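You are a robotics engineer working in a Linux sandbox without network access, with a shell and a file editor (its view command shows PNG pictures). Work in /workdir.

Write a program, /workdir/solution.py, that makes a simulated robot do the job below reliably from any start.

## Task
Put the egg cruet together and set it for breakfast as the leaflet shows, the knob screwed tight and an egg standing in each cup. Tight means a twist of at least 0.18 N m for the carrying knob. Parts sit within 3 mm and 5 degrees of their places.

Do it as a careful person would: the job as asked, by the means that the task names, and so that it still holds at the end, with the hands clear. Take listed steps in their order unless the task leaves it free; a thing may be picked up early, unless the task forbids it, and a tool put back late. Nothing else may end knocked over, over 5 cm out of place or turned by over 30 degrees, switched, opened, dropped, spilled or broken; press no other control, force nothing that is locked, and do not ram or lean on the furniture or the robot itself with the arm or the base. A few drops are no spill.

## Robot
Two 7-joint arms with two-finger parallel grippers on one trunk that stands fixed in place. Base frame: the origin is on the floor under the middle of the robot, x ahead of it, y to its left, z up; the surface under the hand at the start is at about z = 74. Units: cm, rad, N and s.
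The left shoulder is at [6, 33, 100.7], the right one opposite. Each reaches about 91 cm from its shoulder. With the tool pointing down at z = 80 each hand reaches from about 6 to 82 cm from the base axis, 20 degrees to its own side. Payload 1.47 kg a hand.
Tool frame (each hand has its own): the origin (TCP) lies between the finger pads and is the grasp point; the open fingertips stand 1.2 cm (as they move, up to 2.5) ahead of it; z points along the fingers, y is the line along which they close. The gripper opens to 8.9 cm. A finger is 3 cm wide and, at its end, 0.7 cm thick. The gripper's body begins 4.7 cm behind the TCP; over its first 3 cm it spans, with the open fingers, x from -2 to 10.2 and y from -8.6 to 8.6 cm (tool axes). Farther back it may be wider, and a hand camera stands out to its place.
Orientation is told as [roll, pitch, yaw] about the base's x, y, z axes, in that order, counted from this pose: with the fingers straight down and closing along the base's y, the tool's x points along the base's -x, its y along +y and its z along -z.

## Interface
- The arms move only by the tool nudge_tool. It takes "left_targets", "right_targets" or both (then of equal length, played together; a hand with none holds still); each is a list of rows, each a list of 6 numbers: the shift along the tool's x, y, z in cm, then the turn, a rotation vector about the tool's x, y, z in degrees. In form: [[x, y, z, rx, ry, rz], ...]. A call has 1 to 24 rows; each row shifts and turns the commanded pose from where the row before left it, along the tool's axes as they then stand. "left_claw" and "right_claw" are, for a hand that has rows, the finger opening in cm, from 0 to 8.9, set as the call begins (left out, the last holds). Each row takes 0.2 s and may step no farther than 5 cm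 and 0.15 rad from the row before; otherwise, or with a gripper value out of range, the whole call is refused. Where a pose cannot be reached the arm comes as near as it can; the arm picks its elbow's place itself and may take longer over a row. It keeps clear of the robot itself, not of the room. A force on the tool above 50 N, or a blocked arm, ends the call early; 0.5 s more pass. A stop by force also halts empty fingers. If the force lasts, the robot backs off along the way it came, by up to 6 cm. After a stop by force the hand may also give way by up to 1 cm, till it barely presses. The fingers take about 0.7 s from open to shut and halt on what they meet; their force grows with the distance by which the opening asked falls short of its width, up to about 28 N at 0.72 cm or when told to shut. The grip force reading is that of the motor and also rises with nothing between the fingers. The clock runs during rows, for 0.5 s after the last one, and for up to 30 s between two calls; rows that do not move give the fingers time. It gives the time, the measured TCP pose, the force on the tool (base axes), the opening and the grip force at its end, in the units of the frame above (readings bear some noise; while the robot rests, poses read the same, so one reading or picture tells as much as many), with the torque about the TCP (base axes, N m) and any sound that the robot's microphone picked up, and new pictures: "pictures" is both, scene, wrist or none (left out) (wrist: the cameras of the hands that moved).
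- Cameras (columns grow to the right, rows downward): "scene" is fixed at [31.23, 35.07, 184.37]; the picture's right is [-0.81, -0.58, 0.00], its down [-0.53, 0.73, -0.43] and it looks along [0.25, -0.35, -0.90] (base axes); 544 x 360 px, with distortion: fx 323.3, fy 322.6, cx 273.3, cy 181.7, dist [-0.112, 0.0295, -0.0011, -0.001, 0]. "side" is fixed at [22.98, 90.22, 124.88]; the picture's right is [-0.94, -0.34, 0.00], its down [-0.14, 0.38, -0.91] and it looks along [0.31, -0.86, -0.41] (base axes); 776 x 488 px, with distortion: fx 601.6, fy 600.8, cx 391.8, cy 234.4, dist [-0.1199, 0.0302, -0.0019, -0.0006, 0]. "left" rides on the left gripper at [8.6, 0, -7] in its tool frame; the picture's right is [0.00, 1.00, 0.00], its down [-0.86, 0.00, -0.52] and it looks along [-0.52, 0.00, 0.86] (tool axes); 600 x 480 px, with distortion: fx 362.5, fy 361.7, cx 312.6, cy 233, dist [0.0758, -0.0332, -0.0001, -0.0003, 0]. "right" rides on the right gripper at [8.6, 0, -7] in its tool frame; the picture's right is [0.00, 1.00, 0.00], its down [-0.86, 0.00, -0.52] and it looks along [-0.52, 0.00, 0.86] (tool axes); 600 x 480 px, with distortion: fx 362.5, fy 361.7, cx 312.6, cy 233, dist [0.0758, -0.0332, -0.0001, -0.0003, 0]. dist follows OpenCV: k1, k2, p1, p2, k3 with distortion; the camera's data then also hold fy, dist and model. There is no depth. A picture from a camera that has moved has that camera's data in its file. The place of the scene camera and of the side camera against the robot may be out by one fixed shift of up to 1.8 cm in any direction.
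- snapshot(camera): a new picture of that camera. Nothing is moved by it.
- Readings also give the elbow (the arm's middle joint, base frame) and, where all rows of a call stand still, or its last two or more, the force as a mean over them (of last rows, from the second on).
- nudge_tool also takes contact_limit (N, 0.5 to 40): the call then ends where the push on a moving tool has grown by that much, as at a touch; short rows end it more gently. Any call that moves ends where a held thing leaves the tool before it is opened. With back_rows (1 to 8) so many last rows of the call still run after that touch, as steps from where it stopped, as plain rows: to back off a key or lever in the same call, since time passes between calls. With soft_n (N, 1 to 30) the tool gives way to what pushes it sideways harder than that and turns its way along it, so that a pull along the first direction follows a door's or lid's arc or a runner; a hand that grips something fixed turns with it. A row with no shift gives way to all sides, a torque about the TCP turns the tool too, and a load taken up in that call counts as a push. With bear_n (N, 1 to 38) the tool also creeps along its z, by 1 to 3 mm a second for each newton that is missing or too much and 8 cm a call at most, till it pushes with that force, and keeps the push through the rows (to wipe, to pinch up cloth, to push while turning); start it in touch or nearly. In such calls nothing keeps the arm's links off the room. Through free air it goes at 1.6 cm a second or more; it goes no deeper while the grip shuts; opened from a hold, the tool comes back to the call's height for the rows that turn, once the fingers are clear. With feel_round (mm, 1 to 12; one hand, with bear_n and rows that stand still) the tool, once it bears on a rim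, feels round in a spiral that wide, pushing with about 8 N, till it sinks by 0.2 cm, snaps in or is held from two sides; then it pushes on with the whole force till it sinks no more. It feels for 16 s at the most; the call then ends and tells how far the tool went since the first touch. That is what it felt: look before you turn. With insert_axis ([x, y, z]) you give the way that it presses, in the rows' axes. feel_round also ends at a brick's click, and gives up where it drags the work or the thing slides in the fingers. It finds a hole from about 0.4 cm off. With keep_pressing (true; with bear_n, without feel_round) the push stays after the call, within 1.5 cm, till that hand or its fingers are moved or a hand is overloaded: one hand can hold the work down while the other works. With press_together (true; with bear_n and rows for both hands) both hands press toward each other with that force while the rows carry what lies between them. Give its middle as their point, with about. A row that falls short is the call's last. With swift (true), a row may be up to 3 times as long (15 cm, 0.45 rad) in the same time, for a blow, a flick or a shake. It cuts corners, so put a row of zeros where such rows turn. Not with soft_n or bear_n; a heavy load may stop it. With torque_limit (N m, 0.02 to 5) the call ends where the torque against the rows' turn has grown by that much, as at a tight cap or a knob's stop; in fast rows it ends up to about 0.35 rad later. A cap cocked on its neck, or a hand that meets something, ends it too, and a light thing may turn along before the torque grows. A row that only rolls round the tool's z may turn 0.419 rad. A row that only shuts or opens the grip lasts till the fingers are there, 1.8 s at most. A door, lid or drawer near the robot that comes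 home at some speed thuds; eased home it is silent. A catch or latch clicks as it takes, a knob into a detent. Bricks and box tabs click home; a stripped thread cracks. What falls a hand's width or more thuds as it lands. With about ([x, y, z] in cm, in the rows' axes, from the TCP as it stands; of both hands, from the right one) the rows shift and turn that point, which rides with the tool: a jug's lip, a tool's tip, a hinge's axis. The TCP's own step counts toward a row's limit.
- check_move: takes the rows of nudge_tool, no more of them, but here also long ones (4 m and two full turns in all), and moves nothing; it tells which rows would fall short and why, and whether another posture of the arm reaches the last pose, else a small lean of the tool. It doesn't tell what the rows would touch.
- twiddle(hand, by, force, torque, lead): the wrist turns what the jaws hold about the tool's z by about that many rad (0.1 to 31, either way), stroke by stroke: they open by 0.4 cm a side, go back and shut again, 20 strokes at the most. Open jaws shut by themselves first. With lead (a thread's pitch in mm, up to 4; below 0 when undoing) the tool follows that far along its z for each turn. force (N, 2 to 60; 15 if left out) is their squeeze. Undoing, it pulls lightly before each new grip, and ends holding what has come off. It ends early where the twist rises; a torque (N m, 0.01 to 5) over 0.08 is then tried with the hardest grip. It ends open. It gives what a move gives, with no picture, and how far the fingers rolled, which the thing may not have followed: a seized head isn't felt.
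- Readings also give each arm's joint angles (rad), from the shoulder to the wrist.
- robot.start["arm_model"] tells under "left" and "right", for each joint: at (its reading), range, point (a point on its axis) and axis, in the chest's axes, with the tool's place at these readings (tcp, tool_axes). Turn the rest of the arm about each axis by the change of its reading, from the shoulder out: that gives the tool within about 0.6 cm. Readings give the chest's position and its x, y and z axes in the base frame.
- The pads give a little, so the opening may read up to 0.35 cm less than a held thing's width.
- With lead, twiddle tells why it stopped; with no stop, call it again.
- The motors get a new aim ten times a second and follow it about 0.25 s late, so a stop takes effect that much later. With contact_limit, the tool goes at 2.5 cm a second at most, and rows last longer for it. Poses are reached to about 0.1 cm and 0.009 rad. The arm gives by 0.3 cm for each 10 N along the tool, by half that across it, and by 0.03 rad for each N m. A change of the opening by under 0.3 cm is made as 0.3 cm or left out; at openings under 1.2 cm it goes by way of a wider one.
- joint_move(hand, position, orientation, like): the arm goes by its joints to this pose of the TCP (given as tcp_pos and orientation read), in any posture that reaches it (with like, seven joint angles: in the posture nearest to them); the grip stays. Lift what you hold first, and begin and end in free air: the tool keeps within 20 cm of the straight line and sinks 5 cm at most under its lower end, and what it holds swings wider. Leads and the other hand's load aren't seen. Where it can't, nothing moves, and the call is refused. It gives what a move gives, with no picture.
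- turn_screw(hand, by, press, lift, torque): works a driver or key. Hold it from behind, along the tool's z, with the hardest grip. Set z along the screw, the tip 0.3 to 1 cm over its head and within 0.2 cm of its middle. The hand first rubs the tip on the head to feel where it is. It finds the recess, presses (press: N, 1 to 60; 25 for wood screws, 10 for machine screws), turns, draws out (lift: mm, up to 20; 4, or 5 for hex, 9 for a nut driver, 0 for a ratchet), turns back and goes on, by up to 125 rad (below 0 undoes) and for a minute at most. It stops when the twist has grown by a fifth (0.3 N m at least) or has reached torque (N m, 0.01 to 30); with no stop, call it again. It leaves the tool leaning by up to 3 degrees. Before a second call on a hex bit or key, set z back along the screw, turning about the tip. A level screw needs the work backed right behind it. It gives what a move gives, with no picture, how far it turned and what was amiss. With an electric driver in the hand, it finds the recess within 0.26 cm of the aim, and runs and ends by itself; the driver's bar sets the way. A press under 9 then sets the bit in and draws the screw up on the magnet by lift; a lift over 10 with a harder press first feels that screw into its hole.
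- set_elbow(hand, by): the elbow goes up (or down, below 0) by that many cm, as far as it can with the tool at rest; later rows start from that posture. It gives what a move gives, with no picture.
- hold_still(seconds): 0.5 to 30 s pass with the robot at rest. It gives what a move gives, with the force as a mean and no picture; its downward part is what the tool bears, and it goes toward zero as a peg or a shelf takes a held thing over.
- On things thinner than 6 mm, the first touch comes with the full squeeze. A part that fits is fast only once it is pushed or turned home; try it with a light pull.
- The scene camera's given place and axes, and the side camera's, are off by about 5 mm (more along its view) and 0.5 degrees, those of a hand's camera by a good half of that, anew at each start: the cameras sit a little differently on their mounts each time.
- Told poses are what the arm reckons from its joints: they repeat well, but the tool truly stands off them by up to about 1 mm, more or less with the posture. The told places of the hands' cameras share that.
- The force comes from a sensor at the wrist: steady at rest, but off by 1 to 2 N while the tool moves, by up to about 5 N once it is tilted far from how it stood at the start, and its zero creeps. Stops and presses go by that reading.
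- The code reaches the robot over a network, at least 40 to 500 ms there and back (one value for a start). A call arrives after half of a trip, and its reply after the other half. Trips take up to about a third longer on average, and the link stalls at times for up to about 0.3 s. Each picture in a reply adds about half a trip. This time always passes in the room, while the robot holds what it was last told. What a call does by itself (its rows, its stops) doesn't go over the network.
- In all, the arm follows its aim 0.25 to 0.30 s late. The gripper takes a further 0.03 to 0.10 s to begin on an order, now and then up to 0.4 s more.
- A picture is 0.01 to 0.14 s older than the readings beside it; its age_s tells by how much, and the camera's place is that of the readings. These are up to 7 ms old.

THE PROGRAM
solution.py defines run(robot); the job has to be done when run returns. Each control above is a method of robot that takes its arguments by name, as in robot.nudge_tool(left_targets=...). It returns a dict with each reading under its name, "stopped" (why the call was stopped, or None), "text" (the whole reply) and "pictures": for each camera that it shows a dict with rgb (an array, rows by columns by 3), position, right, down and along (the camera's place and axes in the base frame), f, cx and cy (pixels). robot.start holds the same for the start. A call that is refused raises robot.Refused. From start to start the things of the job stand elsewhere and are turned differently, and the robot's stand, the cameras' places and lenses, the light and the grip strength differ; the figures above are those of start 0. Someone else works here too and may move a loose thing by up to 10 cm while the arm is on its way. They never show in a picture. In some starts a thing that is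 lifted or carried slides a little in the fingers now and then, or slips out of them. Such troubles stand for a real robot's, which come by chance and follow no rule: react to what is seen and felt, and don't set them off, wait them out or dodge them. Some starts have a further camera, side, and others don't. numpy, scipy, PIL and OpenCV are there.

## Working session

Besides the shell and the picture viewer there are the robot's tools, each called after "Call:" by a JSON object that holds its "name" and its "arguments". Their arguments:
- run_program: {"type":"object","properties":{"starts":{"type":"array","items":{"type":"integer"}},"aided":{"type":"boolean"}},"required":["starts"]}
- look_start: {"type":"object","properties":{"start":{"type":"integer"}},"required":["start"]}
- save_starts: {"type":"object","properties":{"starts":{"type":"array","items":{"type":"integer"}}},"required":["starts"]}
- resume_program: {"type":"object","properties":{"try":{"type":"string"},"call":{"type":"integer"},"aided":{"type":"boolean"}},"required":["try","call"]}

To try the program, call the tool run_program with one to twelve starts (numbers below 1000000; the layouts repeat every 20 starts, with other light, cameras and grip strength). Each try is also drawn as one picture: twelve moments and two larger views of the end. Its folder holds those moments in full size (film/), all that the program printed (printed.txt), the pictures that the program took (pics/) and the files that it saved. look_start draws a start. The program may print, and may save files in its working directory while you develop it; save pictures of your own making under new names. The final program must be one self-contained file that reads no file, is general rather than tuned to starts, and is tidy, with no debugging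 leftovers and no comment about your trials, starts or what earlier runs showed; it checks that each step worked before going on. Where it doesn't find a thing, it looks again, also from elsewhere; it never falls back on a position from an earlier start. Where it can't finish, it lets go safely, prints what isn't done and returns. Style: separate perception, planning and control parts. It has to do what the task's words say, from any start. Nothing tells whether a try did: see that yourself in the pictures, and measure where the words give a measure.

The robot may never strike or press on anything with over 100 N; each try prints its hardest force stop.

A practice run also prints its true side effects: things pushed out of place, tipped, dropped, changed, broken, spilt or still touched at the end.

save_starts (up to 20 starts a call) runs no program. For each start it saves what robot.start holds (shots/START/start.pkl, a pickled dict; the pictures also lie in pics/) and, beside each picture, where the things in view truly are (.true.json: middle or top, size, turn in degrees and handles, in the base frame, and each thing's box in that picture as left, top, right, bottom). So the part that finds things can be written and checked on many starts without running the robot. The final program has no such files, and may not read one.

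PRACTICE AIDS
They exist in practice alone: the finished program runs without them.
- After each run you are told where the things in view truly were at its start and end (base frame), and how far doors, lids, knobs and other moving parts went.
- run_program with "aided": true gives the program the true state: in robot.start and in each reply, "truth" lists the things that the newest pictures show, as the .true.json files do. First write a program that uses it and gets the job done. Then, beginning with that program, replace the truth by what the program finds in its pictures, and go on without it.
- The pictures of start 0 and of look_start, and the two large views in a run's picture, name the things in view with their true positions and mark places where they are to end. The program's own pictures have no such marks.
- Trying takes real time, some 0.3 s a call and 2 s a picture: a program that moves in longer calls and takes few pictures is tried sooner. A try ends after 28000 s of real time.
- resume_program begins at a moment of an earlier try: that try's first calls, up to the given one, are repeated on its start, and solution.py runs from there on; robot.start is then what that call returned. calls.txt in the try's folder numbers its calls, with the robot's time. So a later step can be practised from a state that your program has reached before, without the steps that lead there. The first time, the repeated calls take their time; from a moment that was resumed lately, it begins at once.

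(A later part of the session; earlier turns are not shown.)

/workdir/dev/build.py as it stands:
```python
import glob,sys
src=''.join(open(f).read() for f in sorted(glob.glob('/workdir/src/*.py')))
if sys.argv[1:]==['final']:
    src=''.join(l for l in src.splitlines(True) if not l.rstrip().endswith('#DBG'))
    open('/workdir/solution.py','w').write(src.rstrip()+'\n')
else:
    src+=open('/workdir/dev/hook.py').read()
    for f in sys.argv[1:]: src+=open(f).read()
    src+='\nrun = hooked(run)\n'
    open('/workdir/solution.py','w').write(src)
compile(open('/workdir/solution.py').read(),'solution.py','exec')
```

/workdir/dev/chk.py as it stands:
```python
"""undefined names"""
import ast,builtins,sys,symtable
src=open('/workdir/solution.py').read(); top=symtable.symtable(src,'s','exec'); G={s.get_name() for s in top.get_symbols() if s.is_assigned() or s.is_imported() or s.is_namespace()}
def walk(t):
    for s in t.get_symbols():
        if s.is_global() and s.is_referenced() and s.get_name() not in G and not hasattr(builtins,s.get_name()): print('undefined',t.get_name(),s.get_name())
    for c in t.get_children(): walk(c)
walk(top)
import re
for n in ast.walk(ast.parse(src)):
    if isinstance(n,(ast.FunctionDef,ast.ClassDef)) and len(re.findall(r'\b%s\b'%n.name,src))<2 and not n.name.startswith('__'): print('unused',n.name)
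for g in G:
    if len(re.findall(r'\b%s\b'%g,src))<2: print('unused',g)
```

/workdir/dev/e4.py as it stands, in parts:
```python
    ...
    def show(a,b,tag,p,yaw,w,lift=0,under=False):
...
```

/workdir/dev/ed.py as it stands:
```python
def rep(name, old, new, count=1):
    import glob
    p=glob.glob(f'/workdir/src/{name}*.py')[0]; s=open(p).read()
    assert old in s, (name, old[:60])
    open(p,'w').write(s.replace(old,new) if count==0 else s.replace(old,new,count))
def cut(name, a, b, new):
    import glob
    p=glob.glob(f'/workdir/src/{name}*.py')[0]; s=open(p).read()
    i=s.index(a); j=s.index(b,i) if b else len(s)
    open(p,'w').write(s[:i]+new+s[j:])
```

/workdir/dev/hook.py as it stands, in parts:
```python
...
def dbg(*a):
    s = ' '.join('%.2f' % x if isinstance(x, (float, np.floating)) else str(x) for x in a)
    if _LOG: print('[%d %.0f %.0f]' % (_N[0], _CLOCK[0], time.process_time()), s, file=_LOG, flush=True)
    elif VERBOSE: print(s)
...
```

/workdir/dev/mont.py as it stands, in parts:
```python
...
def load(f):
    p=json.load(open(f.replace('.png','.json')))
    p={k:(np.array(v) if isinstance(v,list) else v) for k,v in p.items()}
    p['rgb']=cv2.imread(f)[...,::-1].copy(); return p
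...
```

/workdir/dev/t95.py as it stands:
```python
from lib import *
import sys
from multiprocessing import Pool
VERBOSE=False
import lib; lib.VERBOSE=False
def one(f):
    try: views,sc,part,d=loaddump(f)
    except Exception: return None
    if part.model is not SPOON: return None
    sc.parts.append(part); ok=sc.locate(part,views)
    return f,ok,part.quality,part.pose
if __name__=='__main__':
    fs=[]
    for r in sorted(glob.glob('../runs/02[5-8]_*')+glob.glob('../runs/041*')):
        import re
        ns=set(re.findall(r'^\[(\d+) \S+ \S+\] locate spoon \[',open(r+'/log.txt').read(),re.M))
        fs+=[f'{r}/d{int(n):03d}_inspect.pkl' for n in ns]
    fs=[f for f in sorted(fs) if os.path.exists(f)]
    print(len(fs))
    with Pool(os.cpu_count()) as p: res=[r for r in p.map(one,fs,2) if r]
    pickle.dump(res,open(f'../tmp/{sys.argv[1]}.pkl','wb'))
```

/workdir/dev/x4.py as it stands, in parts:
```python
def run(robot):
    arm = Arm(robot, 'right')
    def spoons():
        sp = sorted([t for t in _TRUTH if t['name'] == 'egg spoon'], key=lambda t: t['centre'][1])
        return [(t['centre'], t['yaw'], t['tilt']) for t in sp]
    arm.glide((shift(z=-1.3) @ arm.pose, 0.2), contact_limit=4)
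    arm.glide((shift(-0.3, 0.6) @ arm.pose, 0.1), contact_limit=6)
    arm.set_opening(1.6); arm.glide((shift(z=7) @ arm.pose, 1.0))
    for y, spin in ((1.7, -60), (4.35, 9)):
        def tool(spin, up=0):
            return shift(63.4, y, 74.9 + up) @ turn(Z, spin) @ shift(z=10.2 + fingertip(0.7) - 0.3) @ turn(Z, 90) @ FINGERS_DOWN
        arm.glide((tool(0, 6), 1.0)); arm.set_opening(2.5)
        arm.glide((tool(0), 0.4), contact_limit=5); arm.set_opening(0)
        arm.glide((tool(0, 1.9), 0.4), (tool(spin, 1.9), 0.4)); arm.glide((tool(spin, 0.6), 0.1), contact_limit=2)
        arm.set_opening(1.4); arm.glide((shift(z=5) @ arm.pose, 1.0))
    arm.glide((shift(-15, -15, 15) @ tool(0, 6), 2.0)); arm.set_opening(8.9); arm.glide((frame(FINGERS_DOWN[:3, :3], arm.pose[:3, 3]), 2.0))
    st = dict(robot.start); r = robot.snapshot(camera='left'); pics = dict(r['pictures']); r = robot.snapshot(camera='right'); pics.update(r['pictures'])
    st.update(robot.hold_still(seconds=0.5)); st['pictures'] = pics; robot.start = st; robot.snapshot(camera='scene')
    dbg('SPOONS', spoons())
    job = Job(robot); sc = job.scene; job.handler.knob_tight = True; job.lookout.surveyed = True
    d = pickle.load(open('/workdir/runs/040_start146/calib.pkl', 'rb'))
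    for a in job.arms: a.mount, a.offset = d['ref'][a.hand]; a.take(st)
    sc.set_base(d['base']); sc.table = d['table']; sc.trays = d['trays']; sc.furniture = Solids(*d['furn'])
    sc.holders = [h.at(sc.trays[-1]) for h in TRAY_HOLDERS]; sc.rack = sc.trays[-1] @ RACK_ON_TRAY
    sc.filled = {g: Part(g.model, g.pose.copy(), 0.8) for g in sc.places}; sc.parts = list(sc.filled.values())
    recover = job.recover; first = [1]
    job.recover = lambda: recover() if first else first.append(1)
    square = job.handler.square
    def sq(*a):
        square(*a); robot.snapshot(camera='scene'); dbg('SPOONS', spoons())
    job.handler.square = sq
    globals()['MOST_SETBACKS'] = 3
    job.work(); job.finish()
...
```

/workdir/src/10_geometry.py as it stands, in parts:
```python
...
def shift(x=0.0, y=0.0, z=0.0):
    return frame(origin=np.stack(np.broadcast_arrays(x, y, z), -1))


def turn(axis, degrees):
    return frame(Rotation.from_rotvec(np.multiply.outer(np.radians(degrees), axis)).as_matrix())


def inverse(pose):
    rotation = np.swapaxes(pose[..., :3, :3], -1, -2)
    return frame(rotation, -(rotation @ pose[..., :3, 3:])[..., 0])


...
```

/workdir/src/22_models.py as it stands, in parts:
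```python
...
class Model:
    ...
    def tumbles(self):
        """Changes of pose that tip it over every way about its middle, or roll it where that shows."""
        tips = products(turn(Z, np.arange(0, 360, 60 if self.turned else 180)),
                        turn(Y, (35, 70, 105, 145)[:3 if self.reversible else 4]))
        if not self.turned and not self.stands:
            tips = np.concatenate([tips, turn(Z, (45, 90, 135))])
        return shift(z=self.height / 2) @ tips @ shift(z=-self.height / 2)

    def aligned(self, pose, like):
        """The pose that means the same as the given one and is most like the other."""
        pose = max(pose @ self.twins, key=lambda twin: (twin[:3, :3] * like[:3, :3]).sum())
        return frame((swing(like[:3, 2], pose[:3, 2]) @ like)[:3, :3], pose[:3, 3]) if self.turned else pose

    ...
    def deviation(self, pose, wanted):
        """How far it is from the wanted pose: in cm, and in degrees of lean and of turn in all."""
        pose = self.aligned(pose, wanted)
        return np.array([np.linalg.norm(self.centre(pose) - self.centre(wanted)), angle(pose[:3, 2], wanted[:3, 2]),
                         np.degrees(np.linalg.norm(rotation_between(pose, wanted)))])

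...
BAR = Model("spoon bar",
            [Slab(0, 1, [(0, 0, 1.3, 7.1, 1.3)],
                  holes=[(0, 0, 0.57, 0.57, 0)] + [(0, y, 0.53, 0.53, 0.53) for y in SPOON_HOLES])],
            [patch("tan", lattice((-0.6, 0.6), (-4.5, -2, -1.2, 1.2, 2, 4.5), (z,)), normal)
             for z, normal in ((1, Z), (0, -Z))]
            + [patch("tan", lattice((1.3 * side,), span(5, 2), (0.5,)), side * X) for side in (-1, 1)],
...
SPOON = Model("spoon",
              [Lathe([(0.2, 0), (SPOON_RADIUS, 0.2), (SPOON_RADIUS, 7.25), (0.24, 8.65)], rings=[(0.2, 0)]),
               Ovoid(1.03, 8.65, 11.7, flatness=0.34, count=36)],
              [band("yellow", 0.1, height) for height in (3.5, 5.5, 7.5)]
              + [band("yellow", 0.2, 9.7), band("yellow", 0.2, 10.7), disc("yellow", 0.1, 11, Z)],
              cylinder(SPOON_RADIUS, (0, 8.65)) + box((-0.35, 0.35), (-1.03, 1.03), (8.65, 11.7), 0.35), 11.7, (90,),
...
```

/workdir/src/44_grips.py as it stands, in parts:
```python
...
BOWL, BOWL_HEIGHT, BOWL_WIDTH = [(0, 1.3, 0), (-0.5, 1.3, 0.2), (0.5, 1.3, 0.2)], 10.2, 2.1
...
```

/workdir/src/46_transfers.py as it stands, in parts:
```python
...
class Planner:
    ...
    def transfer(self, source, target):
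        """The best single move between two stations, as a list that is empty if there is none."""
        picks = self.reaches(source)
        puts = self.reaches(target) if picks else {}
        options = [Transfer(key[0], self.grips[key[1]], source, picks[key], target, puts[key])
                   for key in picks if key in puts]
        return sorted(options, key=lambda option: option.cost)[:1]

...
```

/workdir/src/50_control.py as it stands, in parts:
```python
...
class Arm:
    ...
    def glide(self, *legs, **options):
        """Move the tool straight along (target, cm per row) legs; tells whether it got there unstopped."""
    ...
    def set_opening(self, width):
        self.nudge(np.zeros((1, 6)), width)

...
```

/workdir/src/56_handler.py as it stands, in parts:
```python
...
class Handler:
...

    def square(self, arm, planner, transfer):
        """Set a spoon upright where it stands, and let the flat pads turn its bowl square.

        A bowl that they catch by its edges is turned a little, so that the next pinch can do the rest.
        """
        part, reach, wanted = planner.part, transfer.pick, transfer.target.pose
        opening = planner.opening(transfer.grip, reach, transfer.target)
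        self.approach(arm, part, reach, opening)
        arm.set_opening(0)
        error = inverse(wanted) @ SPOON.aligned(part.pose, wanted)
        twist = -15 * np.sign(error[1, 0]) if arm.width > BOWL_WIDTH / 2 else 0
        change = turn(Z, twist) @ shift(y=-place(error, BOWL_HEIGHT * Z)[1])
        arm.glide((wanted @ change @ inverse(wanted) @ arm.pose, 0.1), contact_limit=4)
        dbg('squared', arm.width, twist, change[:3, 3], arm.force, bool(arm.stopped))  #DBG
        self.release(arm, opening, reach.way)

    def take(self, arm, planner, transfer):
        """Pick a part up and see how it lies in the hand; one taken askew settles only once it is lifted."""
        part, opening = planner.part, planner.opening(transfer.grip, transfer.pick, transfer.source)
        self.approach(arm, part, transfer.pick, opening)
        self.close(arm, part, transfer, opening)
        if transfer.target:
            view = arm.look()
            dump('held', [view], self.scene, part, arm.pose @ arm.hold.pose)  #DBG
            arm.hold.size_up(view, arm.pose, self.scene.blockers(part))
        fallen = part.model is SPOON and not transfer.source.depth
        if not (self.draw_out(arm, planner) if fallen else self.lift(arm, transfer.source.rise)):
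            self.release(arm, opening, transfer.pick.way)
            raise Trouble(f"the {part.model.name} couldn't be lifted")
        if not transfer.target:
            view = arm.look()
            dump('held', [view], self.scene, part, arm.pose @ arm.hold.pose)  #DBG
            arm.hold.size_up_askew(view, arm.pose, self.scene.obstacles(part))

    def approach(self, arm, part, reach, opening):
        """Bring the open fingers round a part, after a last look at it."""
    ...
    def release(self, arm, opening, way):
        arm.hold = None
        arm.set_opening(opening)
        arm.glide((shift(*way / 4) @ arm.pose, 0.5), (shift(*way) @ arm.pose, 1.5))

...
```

```bash
cd /workdir; cp bak/solution_034.py solution.py; grep -v "\] base\|drift\|confirm egg\|confirm pot" runs/042*/log.txt | cut -c1-220 | sed 's/  */ /g' | head -120
```

```text
[27 1799 1] SPOONS [([63.4, 1.8, 80.7], -151.0, 0), ([63.5, 4.3, 80.7], -81.0, 2), ([63.5, 10.6, 80.7], 90.0, 3), ([63.3, 13.5, 81.5], -90.0, 8)]
[27 1799 1] LOOK AGAIN
[88 1899 3] confirm spoon 0.56 [0.11 2.06 9.78]
[88 1899 3] confirm spoon 0.65 [0.08 4.21 4.23]
[88 1899 3] confirm spoon 0.38 [0.27 0.76 7.47]
[88 1899 3] confirm spoon 0.26 [0.13 1.8 3.18]
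[94 1908 4] tipped [63.5 1.72 81.02] t1 h-41 0.54 [63.48 1.74 80.86] t0 h121 0.58
[94 1908 4] locate spoon [63.5 1.72 81.02] t1 h-41 q 0.57 0.93 1.6 ERR [ 0.1 -0.08 0.32] truth tilt 0
[102 1919 5] tipped [63.32 13.74 81.4 ] t3 h119 0.47 [63.26 13.51 81.43] t5 h58 0.41
[102 1919 6] near [64.44 12.46 80.59] t27 h127 0.20
[102 1919 6] locate spoon [63.32 13.74 81.4 ] t3 h119 q 0.54 0.81 1.7 ERR [ 0.02 0.24 -0.1 ] truth tilt 8
[102 1919 6] gone []
[102 1919 6] gone []
[141 1989 7] confirm spoon 0.48 [0.14 1.34 6.71]
[149 2002 8] locate spoon [63.61 4.22 80.75] t1 h-84 q 0.70 0.78 1.5 ERR [ 0.11 -0.08 0.05] truth tilt 2
[149 2002 8] deviation spoon 1 [0.13 1.12 9.31] [ 0.12 -0.04 -0.01]
[165 2029 9] tipped [63.62 4.24 80.7 ] t1 h-51 0.47 [63.63 4.19 80.8 ] t2 h3 0.32
[165 2029 11] near [62.11 3.12 81.01] t27 h-46 0.13
[165 2029 11] locate spoon [63.62 4.24 80.7 ] t1 h-51 q 0.60 0.70 2.6 ERR [ 0.12 -0.06 0. ] truth tilt 2
[165 2029 11] deviation spoon 1 [0.16 1.16 9.51] [ 0.14 -0.06 -0.05]
[165 2029 11] review spoon 1 False
[165 2029 11] confirm spoon 0.61 [0.14 3.21 3.36]
[171 2041 12] locate spoon [63.47 1.67 80.72] t1 h100 q 0.63 0.98 1.6 ERR [ 0.07 -0.13 0.02] truth tilt 0
[171 2041 12] deviation spoon 3 [ 0.04 1.46 56.23] [-0.03 -0.02 -0.03]
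[188 2070 13] locate spoon [63.51 1.78 80.72] t1 h160 q 0.60 0.97 2.8 ERR [ 0.11 -0.02 0.02] truth tilt 0
[188 2070 13] deviation spoon 3 [ 0.11 1.37 59.31] [ 0.01 0.1 -0.03]
[188 2070 13] review spoon 3 False
[192 2075 14] tipped [63.28 13.54 81.47] t6 h92 0.49 [63.38 13.4 81.49] t8 h101 0.72
[192 2075 14] locate spoon [63.38 13.4 81.49] t8 h101 q 0.73 0.98 1.5 ERR [ 0.08 -0.1 -0.01] truth tilt 8
[192 2075 14] deviation spoon 4 [0.74 7.89 8.16] [-0.08 0.14 0.72]
[206 2100 15] locate spoon [63.42 13.4 81.46] t8 h107 q 0.65 0.87 3.1 ERR [ 0.12 -0.1 -0.04] truth tilt 8
[206 2100 15] deviation spoon 4 [0.71 8.18 8.18] [-0.04 0.14 0.7 ]
[206 2100 15] review spoon 4 False
[207 2102 15] LOOK AGAIN
[267 2198 17] confirm spoon 0.55 [0.03 0.46 0.74]
[267 2198 17] confirm spoon 0.65 [0.08 4.29 4.32]
[267 2198 17] confirm spoon 0.71 [0.05 0.39 2.9 ]
[267 2198 17] confirm spoon 0.67 [0.04 0.53 0.53]
[267 2198 17] gone []
[267 2198 17] gone []
[273 2208 18] locate spoon [63.65 4.23 80.75] t1 h-110 q 0.69 0.85 1.5 ERR [ 0.15 -0.07 0.05] truth tilt 2
[273 2208 18] deviation spoon 1 [ 0.18 0.98 10.02] [ 0.17 -0.06 -0.01]
[290 2237 19] tipped [63.62 4.26 80.73] t1 h-62 0.52 [63.56 4.24 80.77] t3 h-13 0.39
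[290 2237 19] locate spoon [63.62 4.26 80.73] t1 h-62 q 0.65 0.71 2.8 ERR [ 0.12 -0.04 0.03] truth tilt 2
[290 2237 19] deviation spoon 1 [0.14 1.37 8.91] [ 0.13 -0.03 -0.02]
[290 2237 20] plan spoon 1 ['L:0.2+0.4+0.4(t0>0)']
[293 2244 20] ready [ 0.03 -0.05 -0. ] q 0.54 0.99 0.3 opening 4.50
[296 2250 20] squared 0.46 0 [0. 0.17 0. ] [0. 0.1 0.3] False
[299 2253 20] SPOONS [([63.3, 1.6, 80.7], -116.0, 3), ([63.5, 4.4, 80.7], -90.0, 0), ([63.5, 10.6, 80.7], 90.0, 3), ([63.3, 13.5, 81.5], -90.0, 8)]
[307 2266 20] locate spoon [63.59 4.39 80.73] t2 h-170 q 0.69 0.86 1.4 ERR [ 0.09 -0.01 0.03] truth tilt 0
[307 2266 21] deviation spoon 1 [0.2 1.83 2.09] [ 0.13 0.14 -0.02]
[315 2279 21] locate spoon [63.33 1.59 80.7 ] t3 h-135 q 0.69 0.96 1.5 ERR [ 0.03 -0.01 0. ] truth tilt 3
[315 2279 21] deviation spoon 3 [ 0.16 3.25 27.67] [-0.14 -0.06 -0.05]
[326 2294 22] locate spoon [63.34 1.6 80.69] t3 h-131 q 0.64 0.88 2.8 ERR [ 0.04 0. -0.01] truth tilt 3
[326 2294 22] deviation spoon 3 [ 0.17 3.34 27.54] [-0.14 -0.08 -0.06]
[326 2294 23] plan spoon 3 ['L:0.0+0.3+0.3(t7>7)']
[328 2298 23] ready [ 0. -0. -0.] q 0.68 1.00 0.3 opening 4.50
[331 2304 23] squared 0.46 0 [0. 0.27 0. ] [ 0.3 -2. 0. ] False
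[334 2307 23] SPOONS [([63.4, 1.9, 80.7], -90.0, 0), ([63.5, 4.4, 80.7], -90.0, 0), ([63.5, 10.6, 80.7], 90.0, 3), ([63.3, 13.5, 81.5], -90.0, 8)]
[343 2321 23] locate spoon [63.47 1.82 80.68] t1 h-166 q 0.66 0.96 1.5 ERR [ 0.07 -0.08 -0.02] truth tilt 0
[343 2321 24] deviation spoon 3 [0.18 1.07 1.49] [-0.02 0.16 -0.07]
[348 2328 24] locate spoon [63.42 13.39 81.42] t8 h105 q 0.64 0.91 1.7 ERR [ 0.12 -0.11 -0.08] truth tilt 8
[348 2328 24] deviation spoon 4 [0.67 8.28 8.34] [-0.04 0.13 0.66]
[360 2345 25] locate spoon [63.42 13.4 81.46] t8 h106 q 0.62 0.87 2.9 ERR [ 0.12 -0.1 -0.04] truth tilt 8
[360 2345 25] deviation spoon 4 [0.71 8.29 8.3 ] [-0.06 0.16 0.69]
[360 2345 25] plan spoon 4 ['L:0.0+0.1+0.1(t0>0)']
[362 2349 26] ready [ 0.01 -0.02 -0. ] q 0.45 0.71 0.5 opening 4.50
[365 2356 26] >> nudge_tool stopped in row 7 (left hand): touch | 
[365 2356 26] squared 0.68 0 [ 0. -0.73 0. ] [0.4 0.9 0.5] True
[368 2359 26] SPOONS [([63.4, 1.9, 80.7], -90.0, 0), ([63.5, 4.4, 80.7], -90.0, 0), ([63.5, 10.6, 80.7], 90.0, 3), ([63.4, 13.5, 81.5], -91.0, 9)]
[375 2370 26] locate spoon [63.49 13.35 81.42] t10 h98 q 0.66 0.93 1.7 ERR [ 0.09 -0.15 -0.08] truth tilt 9
[375 2370 26] deviation spoon 4 [0.66 9.71 9.83] [0.03 0.11 0.65]
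[387 2387 27] locate spoon [63.49 13.37 81.44] t10 h98 q 0.62 0.89 2.9 ERR [ 0.09 -0.13 -0.06] truth tilt 9
[387 2387 28] deviation spoon 4 [0.69 9.8 9.82] [0.02 0.14 0.67]
[387 2387 28] plan spoon 4 ['L:0.0+0.1+0.1(t0>0)']
[389 2392 28] ready [ 0.05 -0.01 -0. ] q 0.39 0.77 0.5 opening 4.50
[392 2398 28] >> nudge_tool stopped in row 5 (left hand): touch | 
[392 2398 28] squared 0.68 0 [ 0. -0.87 0. ] [-0.1 1.4 0.1] True
[395 2401 28] SPOONS [([63.4, 1.9, 80.7], -90.0, 0), ([63.5, 4.4, 80.7], -90.0, 0), ([63.5, 10.6, 80.7], 90.0, 3), ([63.4, 13.4, 81.5], -92.0, 11)]
[402 2411 28] locate spoon [63.49 13.32 81.36] t11 h96 q 0.65 0.92 1.6 ERR [ 0.09 -0.08 -0.14] truth tilt 11
[402 2411 29] deviation spoon 4 [ 0.6 11.51 11.73] [0.05 0.06 0.59]
[414 2428 30] locate spoon [63.44 13.37 81.42] t11 h95 q 0.69 0.86 3.3 ERR [ 0.04 -0.03 -0.08] truth tilt 11
[414 2428 30] deviation spoon 4 [ 0.66 11.46 11.56] [-0. 0.09 0.65]
[414 2428 30] plan spoon 4 ['L:0.0+0.1+0.1(t0>0)']
[416 2432 30] ready [ 0.09 -0.03 -0. ] q 0.43 0.88 0.5 opening 4.50
[419 2438 30] >> nudge_tool stopped in row 6 (left hand): touch | 
[419 2438 30] squared 0.68 0 [ 0. -0.94 0. ] [-0.2 1.2 -0.1] True
[422 2441 30] SPOONS [([63.4, 1.9, 80.7], -90.0, 0), ([63.5, 4.4, 80.7], -90.0, 0), ([63.5, 10.6, 80.7], 90.0, 3), ([63.4, 13.4, 81.4], -94.0, 12)]
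[429 2451 31] locate spoon [63.5 13.33 81.36] t12 h95 q 0.65 0.91 1.6 ERR [ 0.1 -0.07 -0.04] truth tilt 12
[429 2451 31] deviation spoon 4 [ 0.6 12.56 13.43] [0.06 0.07 0.59]
[441 2468 32] locate spoon [63.44 13.35 81.42] t12 h94 q 0.69 0.86 3.2 ERR [ 0.04 -0.05 0.02] truth tilt 12
[441 2468 32] deviation spoon 4 [ 0.66 12.5 13.05] [-0.01 0.1 0.65]
[441 2468 32] plan spoon 4 ['L:0.0+0.1+0.1(t0>0)']
[443 2472 32] ready [ 0.11 -0.11 -0. ] q 0.41 0.96 0.5 opening 4.50
[446 2478 32] >> nudge_tool stopped in row 5 (left hand): touch | 
[446 2478 32] squared 0.68 0 [ 0. -0.93 0. ] [0.3 0.7 0.2] True
[449 2481 32] SPOONS [([63.4, 1.9, 80.7], -90.0, 0), ([63.5, 4.4, 80.7], -90.0, 0), ([63.5, 10.6, 80.7], 90.0, 3), ([63.4, 13.4, 81.4], -96.0, 13)]
[457 2493 33] locate spoon [63.47 13.33 81.36] t13 h98 q 0.65 0.86 1.7 ERR [ 0.07 -0.07 -0.04] truth tilt 13
[457 2493 33] deviation spoon 4 [ 0.6 13.54 14.67] [0. 0.1 0.6]
[469 2509 34] locate spoon [63.45 13.35 81.41] t13 h98 q 0.69 0.85 3.2 ERR [ 0.05 -0.05 0.01] truth tilt 13
[469 2509 34] deviation spoon 4 [ 0.65 13.53 14.56] [0.01 0.1 0.64]
[469 2509 34] plan spoon 4 ['L:0.0+0.1+0.1(t0>0)']
[471 2513 35] ready [ 0.08 -0.1 -0. ] q 0.43 0.98 0.5 opening 4.50
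[474 2519 35] >> nudge_tool stopped in row 6 (left hand): touch | 
[474 2519 35] squared 0.68 0 [ 0. -1.01 0. ] [0.1 0.8 0.4] True
[477 2522 35] SPOONS [([63.4, 1.9, 80.7], -90.0, 0), ([63.5, 4.4, 80.7], -90.0, 0), ([63.5, 10.6, 80.7], 90.0, 3), ([63.4, 13.4, 81.4], -97.0, 14)]
[485 2534 35] locate spoon [63.5 13.33 81.33] t15 h97 q 0.65 0.85 1.7 ERR [ 0.1 -0.07 -0.07] truth tilt 14
[485 2534 35] deviation spoon 4 [ 0.58 14.64 16.44] [0.06 0.08 0.57]
[497 2553 36] locate spoon [63.48 13.34 81.39] t15 h96 q 0.67 0.88 3.1 ERR [ 0.08 -0.06 -0.01] truth tilt 14
[497 2553 36] deviation spoon 4 [ 0.63 14.59 16.46] [0.03 0.09 0.62]
[497 2553 37] plan spoon 4 ['L:0.0+0.1+0.1(t0>0)']
[499 2556 37] ready [ 0.06 0.01 -0. ] q 0.50 0.89 0.5 opening 4.50
[502 2562 37] >> nudge_tool stopped in row 5 (left hand): touch | 
[502 2562 37] squared 0.68 0 [ 0. -1.18 0. ] [0.2 1. 0.7] True
[505 2566 37] SPOONS [([63.4, 1.9, 80.7], -90.0, 0), ([63.5, 4.4, 80.7], -90.0, 0), ([63.5, 10.6, 80.7], 90.0, 3), ([63.4, 13.4, 81.4], -97.0, 15)]
[512 2576 37] locate spoon [63.47 13.3 81.28] t15 h97 q 0.65 0.92 1.6 ERR [ 0.07 -0.1 -0.12] truth tilt 15
[512 2576 37] deviation spoon 4 [ 0.52 15.07 16.78] [0.02 0.06 0.51]
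[524 2595 38] locate spoon [63.46 13.33 81.37] t15 h98 q 0.67 0.90 3.1 ERR [ 0.06 -0.07 -0.03] truth tilt 15
[524 2595 39] deviation spoon 4 [ 0.6 15.41 16.94] [0.01 0.07 0.6 ]
[524 2595 39] plan spoon 4 ['L:0.0+0.1+0.1(t0>0)']
```

```bash
cd /workdir/dev; cat > e63.py <<'E'
from ed import *
cut('56', '''    def square(self, arm, planner, transfer):''', '''    def take(self''', '''    def square(self, arm, planner, transfer):
        """Let the flat pads turn a spoon's bowl square, and swing the spoon upright about its hole in the bar.

        A bowl that they catch by its edges is turned a little, so that the next pinch can do the rest.
        """
        part, reach = planner.part, transfer.pick
        hole = transfer.target.pose @ shift(z=transfer.target.depth - BAR.height / 2)
        opening = planner.opening(transfer.grip, reach, transfer.target)
        self.approach(arm, part, reach, opening)
        arm.set_opening(0)
        error = inverse(hole) @ SPOON.aligned(part.pose, hole)
        twist = -15 * np.sign(error[1, 0]) if arm.width > BOWL_WIDTH / 2 else 0
        change = shift(z=0.25) @ turn(Z, twist) @ turn(X, np.degrees(np.arcsin(error[1, 2])))
        arm.glide((hole @ change @ inverse(hole) @ arm.pose, 0.1), contact_limit=4)
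        dbg('squared', arm.width, twist, np.degrees(np.arcsin(error[1, 2])), arm.force, bool(arm.stopped))  #DBG
        self.release(arm, opening, reach.way)

''')
E
python e63.py
sed -i "s/((1.7, -60), (4.35, 9))/((1.7, 80),)/; s/first = \[1\]/first = []/; s/\['MOST_SETBACKS'\] = 3/['MOST_SETBACKS'] = 1; globals()['MOST_MOVES'] = 4; [sc.filled.pop(g) for g in sc.places[-2:]]/; s/shift(-0.3, 0.6) @ arm.pose, 0.1), contact_limit=6/shift(-0.3, 1.0) @ arm.pose, 0.1), contact_limit=9/" x4.py; python build.py x4.py
```

```text
(no output)
```

Call:
{"name": "resume_program", "arguments": {"try": "035_start146", "call": 832, "aided": true}}

```text
start 146: the program ran to its end; ended at 1930 s after 107 calls; force stops 0; side effects: none; picture: runs/043_start146/film.png
truly, at the start (base frame, cm): wooden column middle [48.9, 28.4, 75.2], turned -91.0 degrees; spoon bar middle [77.0, 40.5, 75.4], turned 37.0 degrees; egg cup middle [57.4, 45.0, 77.1], turned -90.0 degrees; boiled egg middle [49.3, -21.6, 76.8], turned 2.0 degrees; egg cup middle [64.8, 26.8, 77.1], turned -170.0 degrees; boiled egg middle [49.4, -5.4, 76.8], turned 118.0 degrees; egg cup middle [65.9, 45.0, 77.1], turned -90.0 degrees; boiled egg middle [63.8, -16.3, 77.7], turned 153.0 degrees; egg cup middle [65.9, 36.5, 77.1], turned -90.0 degrees; boiled egg middle [71.8, -20.2, 77.5], turned -97.0 degrees; egg spoon middle [75.7, -9.4, 80.7], turned -92.0 degrees; egg spoon middle [75.6, -13.9, 80.7], turned -92.0 degrees; egg spoon middle [75.4, -18.4, 80.7], turned -92.0 degrees; egg spoon middle [75.2, -22.9, 80.7], turned -92.0 degrees; salt pot middle [64.7, -29.2, 77.7], turned -16.0 degrees; pepper pot middle [75.5, -31.9, 77.7], turned -137.0 degrees
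truly, at the end (base frame, cm): wooden column middle [63.3, 7.5, 78.1], turned -57.0 degrees; spoon bar middle [63.4, 7.5, 81.1], turned 90.0 degrees; egg cup middle [58.7, 3.9, 77.1], turned 88.0 degrees; boiled egg middle [58.6, 3.9, 79.7], turned -5.0 degrees; egg cup middle [68.1, 3.9, 77.1], turned 176.0 degrees; boiled egg middle [68.1, 3.9, 79.7], turned 154.0 degrees; egg cup middle [68.1, 11.1, 77.1], turned -98.0 degrees; boiled egg middle [68.1, 11.2, 79.7], turned 79.0 degrees; egg cup middle [58.8, 11.1, 77.1], turned -118.0 degrees; boiled egg middle [58.7, 11.2, 79.7], turned -32.0 degrees; egg spoon middle [63.5, 10.6, 80.7], turned 90.0 degrees; egg spoon middle [63.3, 13.4, 81.4], turned -90.0 degrees; egg spoon middle [63.3, 1.7, 80.7], turned -90.0 degrees; egg spoon middle [63.4, 4.4, 80.7], turned -92.0 degrees; salt pot middle [63.4, 16.6, 77.7], turned -54.0 degrees; pepper pot middle [63.4, -1.5, 77.7], turned -94.0 degrees
setback: the spoon is not where it was
not done: spoon 4
```

```bash
cd /workdir; cp bak/solution_034.py solution.py; grep -v "\] base\|drift\|confirm egg\|confirm pot" runs/043*/log.txt | cut -c1-220 | sed 's/  */ /g' | head -70
```

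```text
[19 1784 1] SPOONS [([63.5, 1.8, 80.7], -10.0, 3), ([63.4, 4.4, 80.7], -92.0, 0), ([63.5, 10.6, 80.7], 90.0, 3), ([63.3, 13.4, 81.4], -90.0, 14)]
[27 1798 2] tipped [63.61 1.79 80.56] t1 h59 0.45 [63.61 1.77 80.72] t1 h43 0.65
[27 1798 2] locate spoon [63.61 1.77 80.72] t1 h43 q 0.67 0.97 1.6 ERR [ 0.11 -0.03 0.02] truth tilt 3
[27 1798 2] deviation spoon 3 [ 0.16 1.28 80.97] [ 0.13 0.1 -0.03]
[44 1826 3] locate spoon [63.62 1.74 80.72] t1 h69 q 0.68 0.97 2.7 ERR [ 0.12 -0.06 0.02] truth tilt 3
[44 1826 3] deviation spoon 3 [ 0.14 1.53 80.86] [ 0.13 0.04 -0.04]
[44 1826 3] plan spoon 3 ['L:0.0+0.3+0.3(t7>7)']
[48 1836 4] ready [ 0.01 -0.05 0. ] q 0.84 0.97 0.3 opening 4.50
[51 1842 4] squared 1.94 -15.00 1.42 [0.2 0.2 0.4] False
[54 1845 4] SPOONS [([63.5, 1.7, 80.7], -31.0, 2), ([63.4, 4.4, 80.7], -92.0, 0), ([63.5, 10.6, 80.7], 90.0, 3), ([63.3, 13.4, 81.4], -90.0, 14)]
[62 1858 4] locate spoon [63.61 1.67 80.68] t2 h-21 q 0.62 0.98 1.5 ERR [ 0.11 -0.03 -0.02] truth tilt 2
[62 1858 4] deviation spoon 3 [ 0.15 2.06 57.59] [ 0.14 -0.01 -0.07]
[78 1882 5] locate spoon [63.64 1.64 80.72] t1 h-30 q 0.63 0.98 2.8 ERR [ 0.14 -0.06 0.02] truth tilt 2
[78 1882 6] deviation spoon 3 [ 0.14 1.44 59.26] [ 0.14 -0.03 -0.03]
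[78 1882 6] plan spoon 3 ['L:0.0+0.3+0.3(t7>7)']
[80 1886 6] ready [ 0. -0.02 0. ] q 0.75 0.96 0.4 opening 4.50
[83 1892 6] squared 0.46 0 -0.65 [0.4 0.7 0.2] False
[86 1896 6] SPOONS [([63.3, 1.7, 80.7], -90.0, 2), ([63.4, 4.4, 80.7], -92.0, 0), ([63.5, 10.6, 80.7], 90.0, 3), ([63.3, 13.4, 81.4], -90.0, 14)]
[94 1909 6] locate spoon [63.35 1.59 80.68] t3 h-168 q 0.64 0.92 1.6 ERR [ 0.05 -0.11 -0.02] truth tilt 2
[94 1909 7] deviation spoon 3 [0.16 2.97 2.97] [-0.12 -0.06 -0.07]
[102 1921 8] tipped [63.25 14.53 81.21] t1 h-155 0.29 [63.43 14.84 81.07] t9 h-112 0.27
[102 1921 8] near [62.68 8.47 80.71] t148 h72 0.20
[102 1921 8] locate spoon [63.25 14.53 81.21] t1 h-155 q 0.40 0.62 1.5 ERR [-0.05 1.13 -0.19] truth tilt 14
[102 1921 8] TROUBLE the spoon is not where it was
[107 1930 8] end maxrss MB 241
```

```bash
cd /workdir/dev; cat > e64.py <<'E'
from ed import *
rep('22', '''        """Changes of pose that tip it over every way about its middle, or roll it where that shows."""''', '''        """Changes of pose that tip it over every way about its middle; a spoon may also twist or lean in its hole."""''')
rep('22', '''            tips = np.concatenate([tips, turn(Z, (45, 90, 135))])
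''', '''            headings = turn(Z, np.arange(0, 360, 60))
            tips = np.concatenate([tips, turn(Z, (45, 90, 135)), headings @ turn(X, 12) @ inverse(headings)])
''')
E
python e64.py; sed -i "s/glob.glob('..\/runs\/041\*')/glob.glob('..\/runs\/041*')+glob.glob('..\/runs\/043*')/" t95.py; export OMP_NUM_THREADS=1 OPENBLAS_NUM_THREADS=1; python t95.py after; python - <<'E'
from lib import *
a={x[0]:x for x in pickle.load(open('../tmp/before.pkl','rb'))}; b=pickle.load(open('../tmp/after.pkl','rb'))
for y in b:
    x=a.get(y[0],(0,None,0,y[3]))
    dv=SPOON.deviation(x[3],y[3])
    if x[1]!=y[1] or dv[0]>0.05 or dv[2]>1: print(y[0][8:],x[1],y[1],'%.2f %.2f'%(x[2],y[2]),dv,show(SPOON,y[3]),'yaw %.0f'%np.degrees(np.arctan2(y[3][1,1],y[3][0,1])))
E
sed -i "s/((1.7, 80),)/()/; s/sc.places\[-2:\]/sc.places[-1:]/; s/shift(-15, -15, 15) @ tool(0, 6)/shift(-15, -27, 12) @ arm.pose/" x4.py; python build.py x4.py
```

```text
434
025_start99/d680_inspect.pkl True True 0.50 0.56 [ 0.052  2.862 30.079] [63.37  5.73 80.68] t4 h133 yaw -97
027_start103/d1825_inspect.pkl True True 0.53 0.72 [0.242 0.233 0.233] [ 48.7  -10.18  74.37] t90 h48 yaw 138
028_start501/d1096_inspect.pkl True True 0.51 0.64 [0.058 1.613 1.613] [48.11 15.66 74.45] t90 h-136 yaw -46
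028_start502/d782_inspect.pkl False True 0.00 0.58 [0.328 8.291 8.3  ] [58.21  0.71 81.39] t9 h170 yaw -88
028_start504/d1259_inspect.pkl False True 0.00 0.52 [ 3.163 12.245 32.278] [72.62  3.79 75.82] t97 h42 yaw -44
028_start505/d929_inspect.pkl True True 0.54 0.64 [0.06  1.909 1.909] [40.49 -0.58 74.38] t90 h20 yaw 110
041_start146/d073_inspect.pkl True True 0.42 0.55 [ 0.687  1.035 69.141] [63.53  4.19 80.69] t2 h-101 yaw 178
041_start146/d089_inspect.pkl False True 0.00 0.49 [ 0.711  0.538 70.747] [63.45  4.19 80.7 ] t1 h-77 yaw 176
041_start146/d159_inspect.pkl True True 0.44 0.56 [ 0.047  0.602 61.069] [63.44  4.19 80.74] t1 h-63 yaw 177
043_start146/d027_inspect.pkl None True 0.00 0.65 [0. 0. 0.] [63.61  1.77 80.72] t1 h43 yaw 171
043_start146/d044_inspect.pkl None True 0.00 0.66 [0. 0. 0.] [63.62  1.74 80.72] t1 h69 yaw 171
043_start146/d062_inspect.pkl None True 0.00 0.61 [0. 0. 0.] [63.61  1.67 80.68] t2 h-21 yaw 148
043_start146/d078_inspect.pkl None True 0.00 0.62 [0. 0. 0.] [63.64  1.64 80.72] t1 h-30 yaw 149
043_start146/d094_inspect.pkl None True 0.00 0.60 [0. 0. 0.] [63.35  1.59 80.68] t3 h-168 yaw 90
043_start146/d102_inspect.pkl None True 0.00 0.53 [0. 0. 0.] [63.14 13.51 81.3 ] t12 h87 yaw 92
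```

Call:
{"name": "resume_program", "arguments": {"try": "035_start146", "call": 832, "aided": true}}

```text
start 146: the program ran to its end; ended at 1909 s after 93 calls; force stops 0; side effects: none; picture: runs/044_start146/film.png
truly, at the start (base frame, cm): wooden column middle [48.9, 28.4, 75.2], turned -91.0 degrees; spoon bar middle [77.0, 40.5, 75.4], turned 37.0 degrees; egg cup middle [57.4, 45.0, 77.1], turned -90.0 degrees; boiled egg middle [49.3, -21.6, 76.8], turned 2.0 degrees; egg cup middle [64.8, 26.8, 77.1], turned -170.0 degrees; boiled egg middle [49.4, -5.4, 76.8], turned 118.0 degrees; egg cup middle [65.9, 45.0, 77.1], turned -90.0 degrees; boiled egg middle [63.8, -16.3, 77.7], turned 153.0 degrees; egg cup middle [65.9, 36.5, 77.1], turned -90.0 degrees; boiled egg middle [71.8, -20.2, 77.5], turned -97.0 degrees; egg spoon middle [75.7, -9.4, 80.7], turned -92.0 degrees; egg spoon middle [75.6, -13.9, 80.7], turned -92.0 degrees; egg spoon middle [75.4, -18.4, 80.7], turned -92.0 degrees; egg spoon middle [75.2, -22.9, 80.7], turned -92.0 degrees; salt pot middle [64.7, -29.2, 77.7], turned -16.0 degrees; pepper pot middle [75.5, -31.9, 77.7], turned -137.0 degrees
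truly, at the end (base frame, cm): wooden column middle [63.3, 7.5, 78.1], turned -57.0 degrees; spoon bar middle [63.4, 7.5, 81.1], turned 90.0 degrees; egg cup middle [58.7, 3.9, 77.1], turned 88.0 degrees; boiled egg middle [58.6, 3.9, 79.7], turned -5.0 degrees; egg cup middle [68.1, 3.9, 77.1], turned 176.0 degrees; boiled egg middle [68.1, 3.9, 79.7], turned 154.0 degrees; egg cup middle [68.1, 11.1, 77.1], turned -98.0 degrees; boiled egg middle [68.1, 11.2, 79.7], turned 79.0 degrees; egg cup middle [58.8, 11.1, 77.1], turned -118.0 degrees; boiled egg middle [58.7, 11.2, 79.7], turned -32.0 degrees; egg spoon middle [63.4, 10.6, 80.7], turned 89.0 degrees; egg spoon middle [63.5, 13.3, 80.7], turned -93.0 degrees; egg spoon middle [63.5, 1.7, 80.7], turned -89.0 degrees; egg spoon middle [63.4, 4.4, 80.7], turned -91.0 degrees; salt pot middle [63.4, 16.6, 77.7], turned -54.0 degrees; pepper pot middle [63.4, -1.5, 77.7], turned -94.0 degrees
the cruet is put together and set
```

```bash
cd /workdir; cp bak/solution_034.py solution.py; grep -v "\] base\|drift\|confirm egg\|confirm pot" runs/044*/log.txt | cut -c1-220 | sed 's/  */ /g' | head -70
```

```text
[11 1765 1] SPOONS [([63.5, 1.7, 80.7], -89.0, 0), ([63.4, 4.4, 80.7], -91.0, 0), ([63.5, 10.6, 80.7], 90.0, 3), ([63.3, 13.4, 81.4], -90.0, 14)]
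[20 1781 2] tipped [63.04 14.65 81.09] t4 h-50 0.26 [63.4 13.36 81.4 ] t14 h101 0.72
[20 1781 2] locate spoon [63.4 13.36 81.4 ] t14 h101 q 0.73 0.98 1.6 ERR [ 0.1 -0.04 -0. ] truth tilt 14
[20 1781 2] deviation spoon 4 [ 0.64 13.95 14.06] [-0.06 0.08 0.63]
[35 1808 3] locate spoon [63.37 13.33 81.38] t14 h101 q 0.68 0.88 3.2 ERR [ 0.07 -0.07 -0.02] truth tilt 14
[35 1808 3] deviation spoon 4 [ 0.63 14.14 14.2 ] [-0.08 0.08 0.62]
[35 1808 3] plan spoon 4 ['L:0.0+0.1+0.1(t0>0)']
[37 1811 4] ready [ 0.06 -0. 0. ] q 0.45 0.75 0.5 opening 4.50
[40 1819 4] squared 0.68 0 13.91 [0. 0.2 0. ] False
[43 1822 4] SPOONS [([63.5, 1.7, 80.7], -89.0, 0), ([63.4, 4.4, 80.7], -91.0, 0), ([63.4, 10.6, 80.7], 89.0, 3), ([63.5, 13.3, 80.7], -93.0, 0)]
[52 1835 5] tipped [63.5 13.28 80.67] t1 h-145 0.55 [63.5 13.29 80.68] t1 h-142 0.55
[52 1835 5] locate spoon [63.5 13.28 80.67] t1 h-145 q 0.55 0.99 1.6 ERR [-0. -0.02 -0.03] truth tilt 0
[52 1835 5] deviation spoon 4 [0.1 1.09 1.48] [ 0.03 0.04 -0.09]
[91 1905 6] confirm spoon 0.61 [0.11 2.01 2.97]
[91 1905 6] confirm spoon 0.66 [0.09 3.53 3.58]
[91 1905 6] confirm spoon 0.61 [0.15 1.49 1.68]
[91 1905 6] confirm spoon 0.64 [0.05 0.56 1.6 ]
[93 1909 6] end maxrss MB 238
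```

```bash
cd /workdir/dev; python build.py final; awk 'length>120' ../solution.py; python chk.py; cp ../solution.py ../bak/solution_045.py; rm -rf ../bak/src_c12; cp -r ../src ../bak/src_c12; diff ../bak/solution_034.py ../solution.py; grep -n "dbg\|dump(\|pickle\|open(" ../solution.py
```

```text
341c341
<         """Changes of pose that tip it over every way about its middle."""
---
>         """Changes of pose that tip it over every way about its middle; a spoon may also twist or lean in its hole."""
343a344,346
>         if not self.turned and not self.stands:
>             headings = turn(Z, np.arange(0, 360, 60))
>             tips = np.concatenate([tips, turn(Z, (45, 90, 135)), headings @ turn(X, 12) @ inverse(headings)])
1500c1503
< BOWL = [(0, 1.3, 0), (-0.5, 1.3, 0.2), (0.5, 1.3, 0.2)]
---
> BOWL, BOWL_HEIGHT, BOWL_WIDTH = [(0, 1.3, 0), (-0.5, 1.3, 0.2), (0.5, 1.3, 0.2)], 10.2, 2.1
1514,1515c1517,1518
<     SPOON: crosswise(10.2, 0.7, BOWL, 30, 90, pitches=np.arange(-45, 20, 7.5))
<     + crosswise(10.2, 0.7, BOWL, 30, 90, cost=1.5, pitches=(22.5, 30, 45))
---
>     SPOON: crosswise(BOWL_HEIGHT, 0.7, BOWL, 30, 90, pitches=np.arange(-45, 20, 7.5))
>     + crosswise(BOWL_HEIGHT, 0.7, BOWL, 30, 90, cost=1.5, pitches=(22.5, 30, 45))
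1570c1573,1576
<     """One move of a part by one hand; with no target, the part is only to be brought out into the open."""
---
>     """One move of a part by one hand.
> 
>     With no target the part is only brought out into the open; with its source as the target it is only set right.
>     """
1684a1691,1700
>     def squaring(self, goal):
>         """A pinch that sets a spoon right in its place, as a list that is empty if there is none.
> 
>         The fingers come wide open, so they pass its bowl however that is turned, and the other spoons' too.
>         """
>         planner = Planner(self.scene, self.bodies, self.part,
>                           [replace(grip, extra=BOWL_WIDTH - grip.width) for grip in self.grips])
>         planner.obstacles = self.scene.obstacles(*(part for part in self.scene.parts if part.model is SPOON))
>         return planner.transfer(goal, goal)
> 
1772a1789,1792
>         if self.model is SPOON and source.name == goal.name:
>             twist = np.degrees(rotation_between(SPOON.aligned(source.pose, goal.pose), goal.pose)[2])
>             if abs(twist) > 4 or not best:
>                 return self.squaring(goal) or best
2143a2164,2166
>             if transfer.source is transfer.target:
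>                 self.square(arm, planner, transfer)
>                 return
2152a2176,2191
>     def square(self, arm, planner, transfer):
>         """Let the flat pads turn a spoon's bowl square, and swing the spoon upright about its hole in the bar.
> 
>         A bowl that they catch by its edges is turned a little, so that the next pinch can do the rest.
>         """
>         part, reach = planner.part, transfer.pick
>         hole = transfer.target.pose @ shift(z=transfer.target.depth - BAR.height / 2)
>         opening = planner.opening(transfer.grip, reach, transfer.target)
>         self.approach(arm, part, reach, opening)
>         arm.set_opening(0)
>         error = inverse(hole) @ SPOON.aligned(part.pose, hole)
>         twist = -15 * np.sign(error[1, 0]) if arm.width > BOWL_WIDTH / 2 else 0
>         change = shift(z=0.25) @ turn(Z, twist) @ turn(X, np.degrees(np.arcsin(error[1, 2])))
>         arm.glide((hole @ change @ inverse(hole) @ arm.pose, 0.1), contact_limit=4)
>         self.release(arm, opening, reach.way)
> 
2369,2370c2408,2409
<               POT: (0.3, 4, 12), SPOON: (0.4, 7, 14)}
< REVIEWED = (0.3, 5, 14)
---
>               POT: (0.3, 4, 12), SPOON: (0.4, 7, 7)}
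> REVIEWED = (0.3, 5, 6)
2447c2486,2487
<             if not self.built_in(goal) and not scene.confirm(part, views, REVIEWED):
---
>             strayed = (part.model.deviation(part.pose, goal.pose) > TOLERANCES[part.model]).any()
>             if not self.built_in(goal) and (strayed or not scene.confirm(part, views, REVIEWED)):
```

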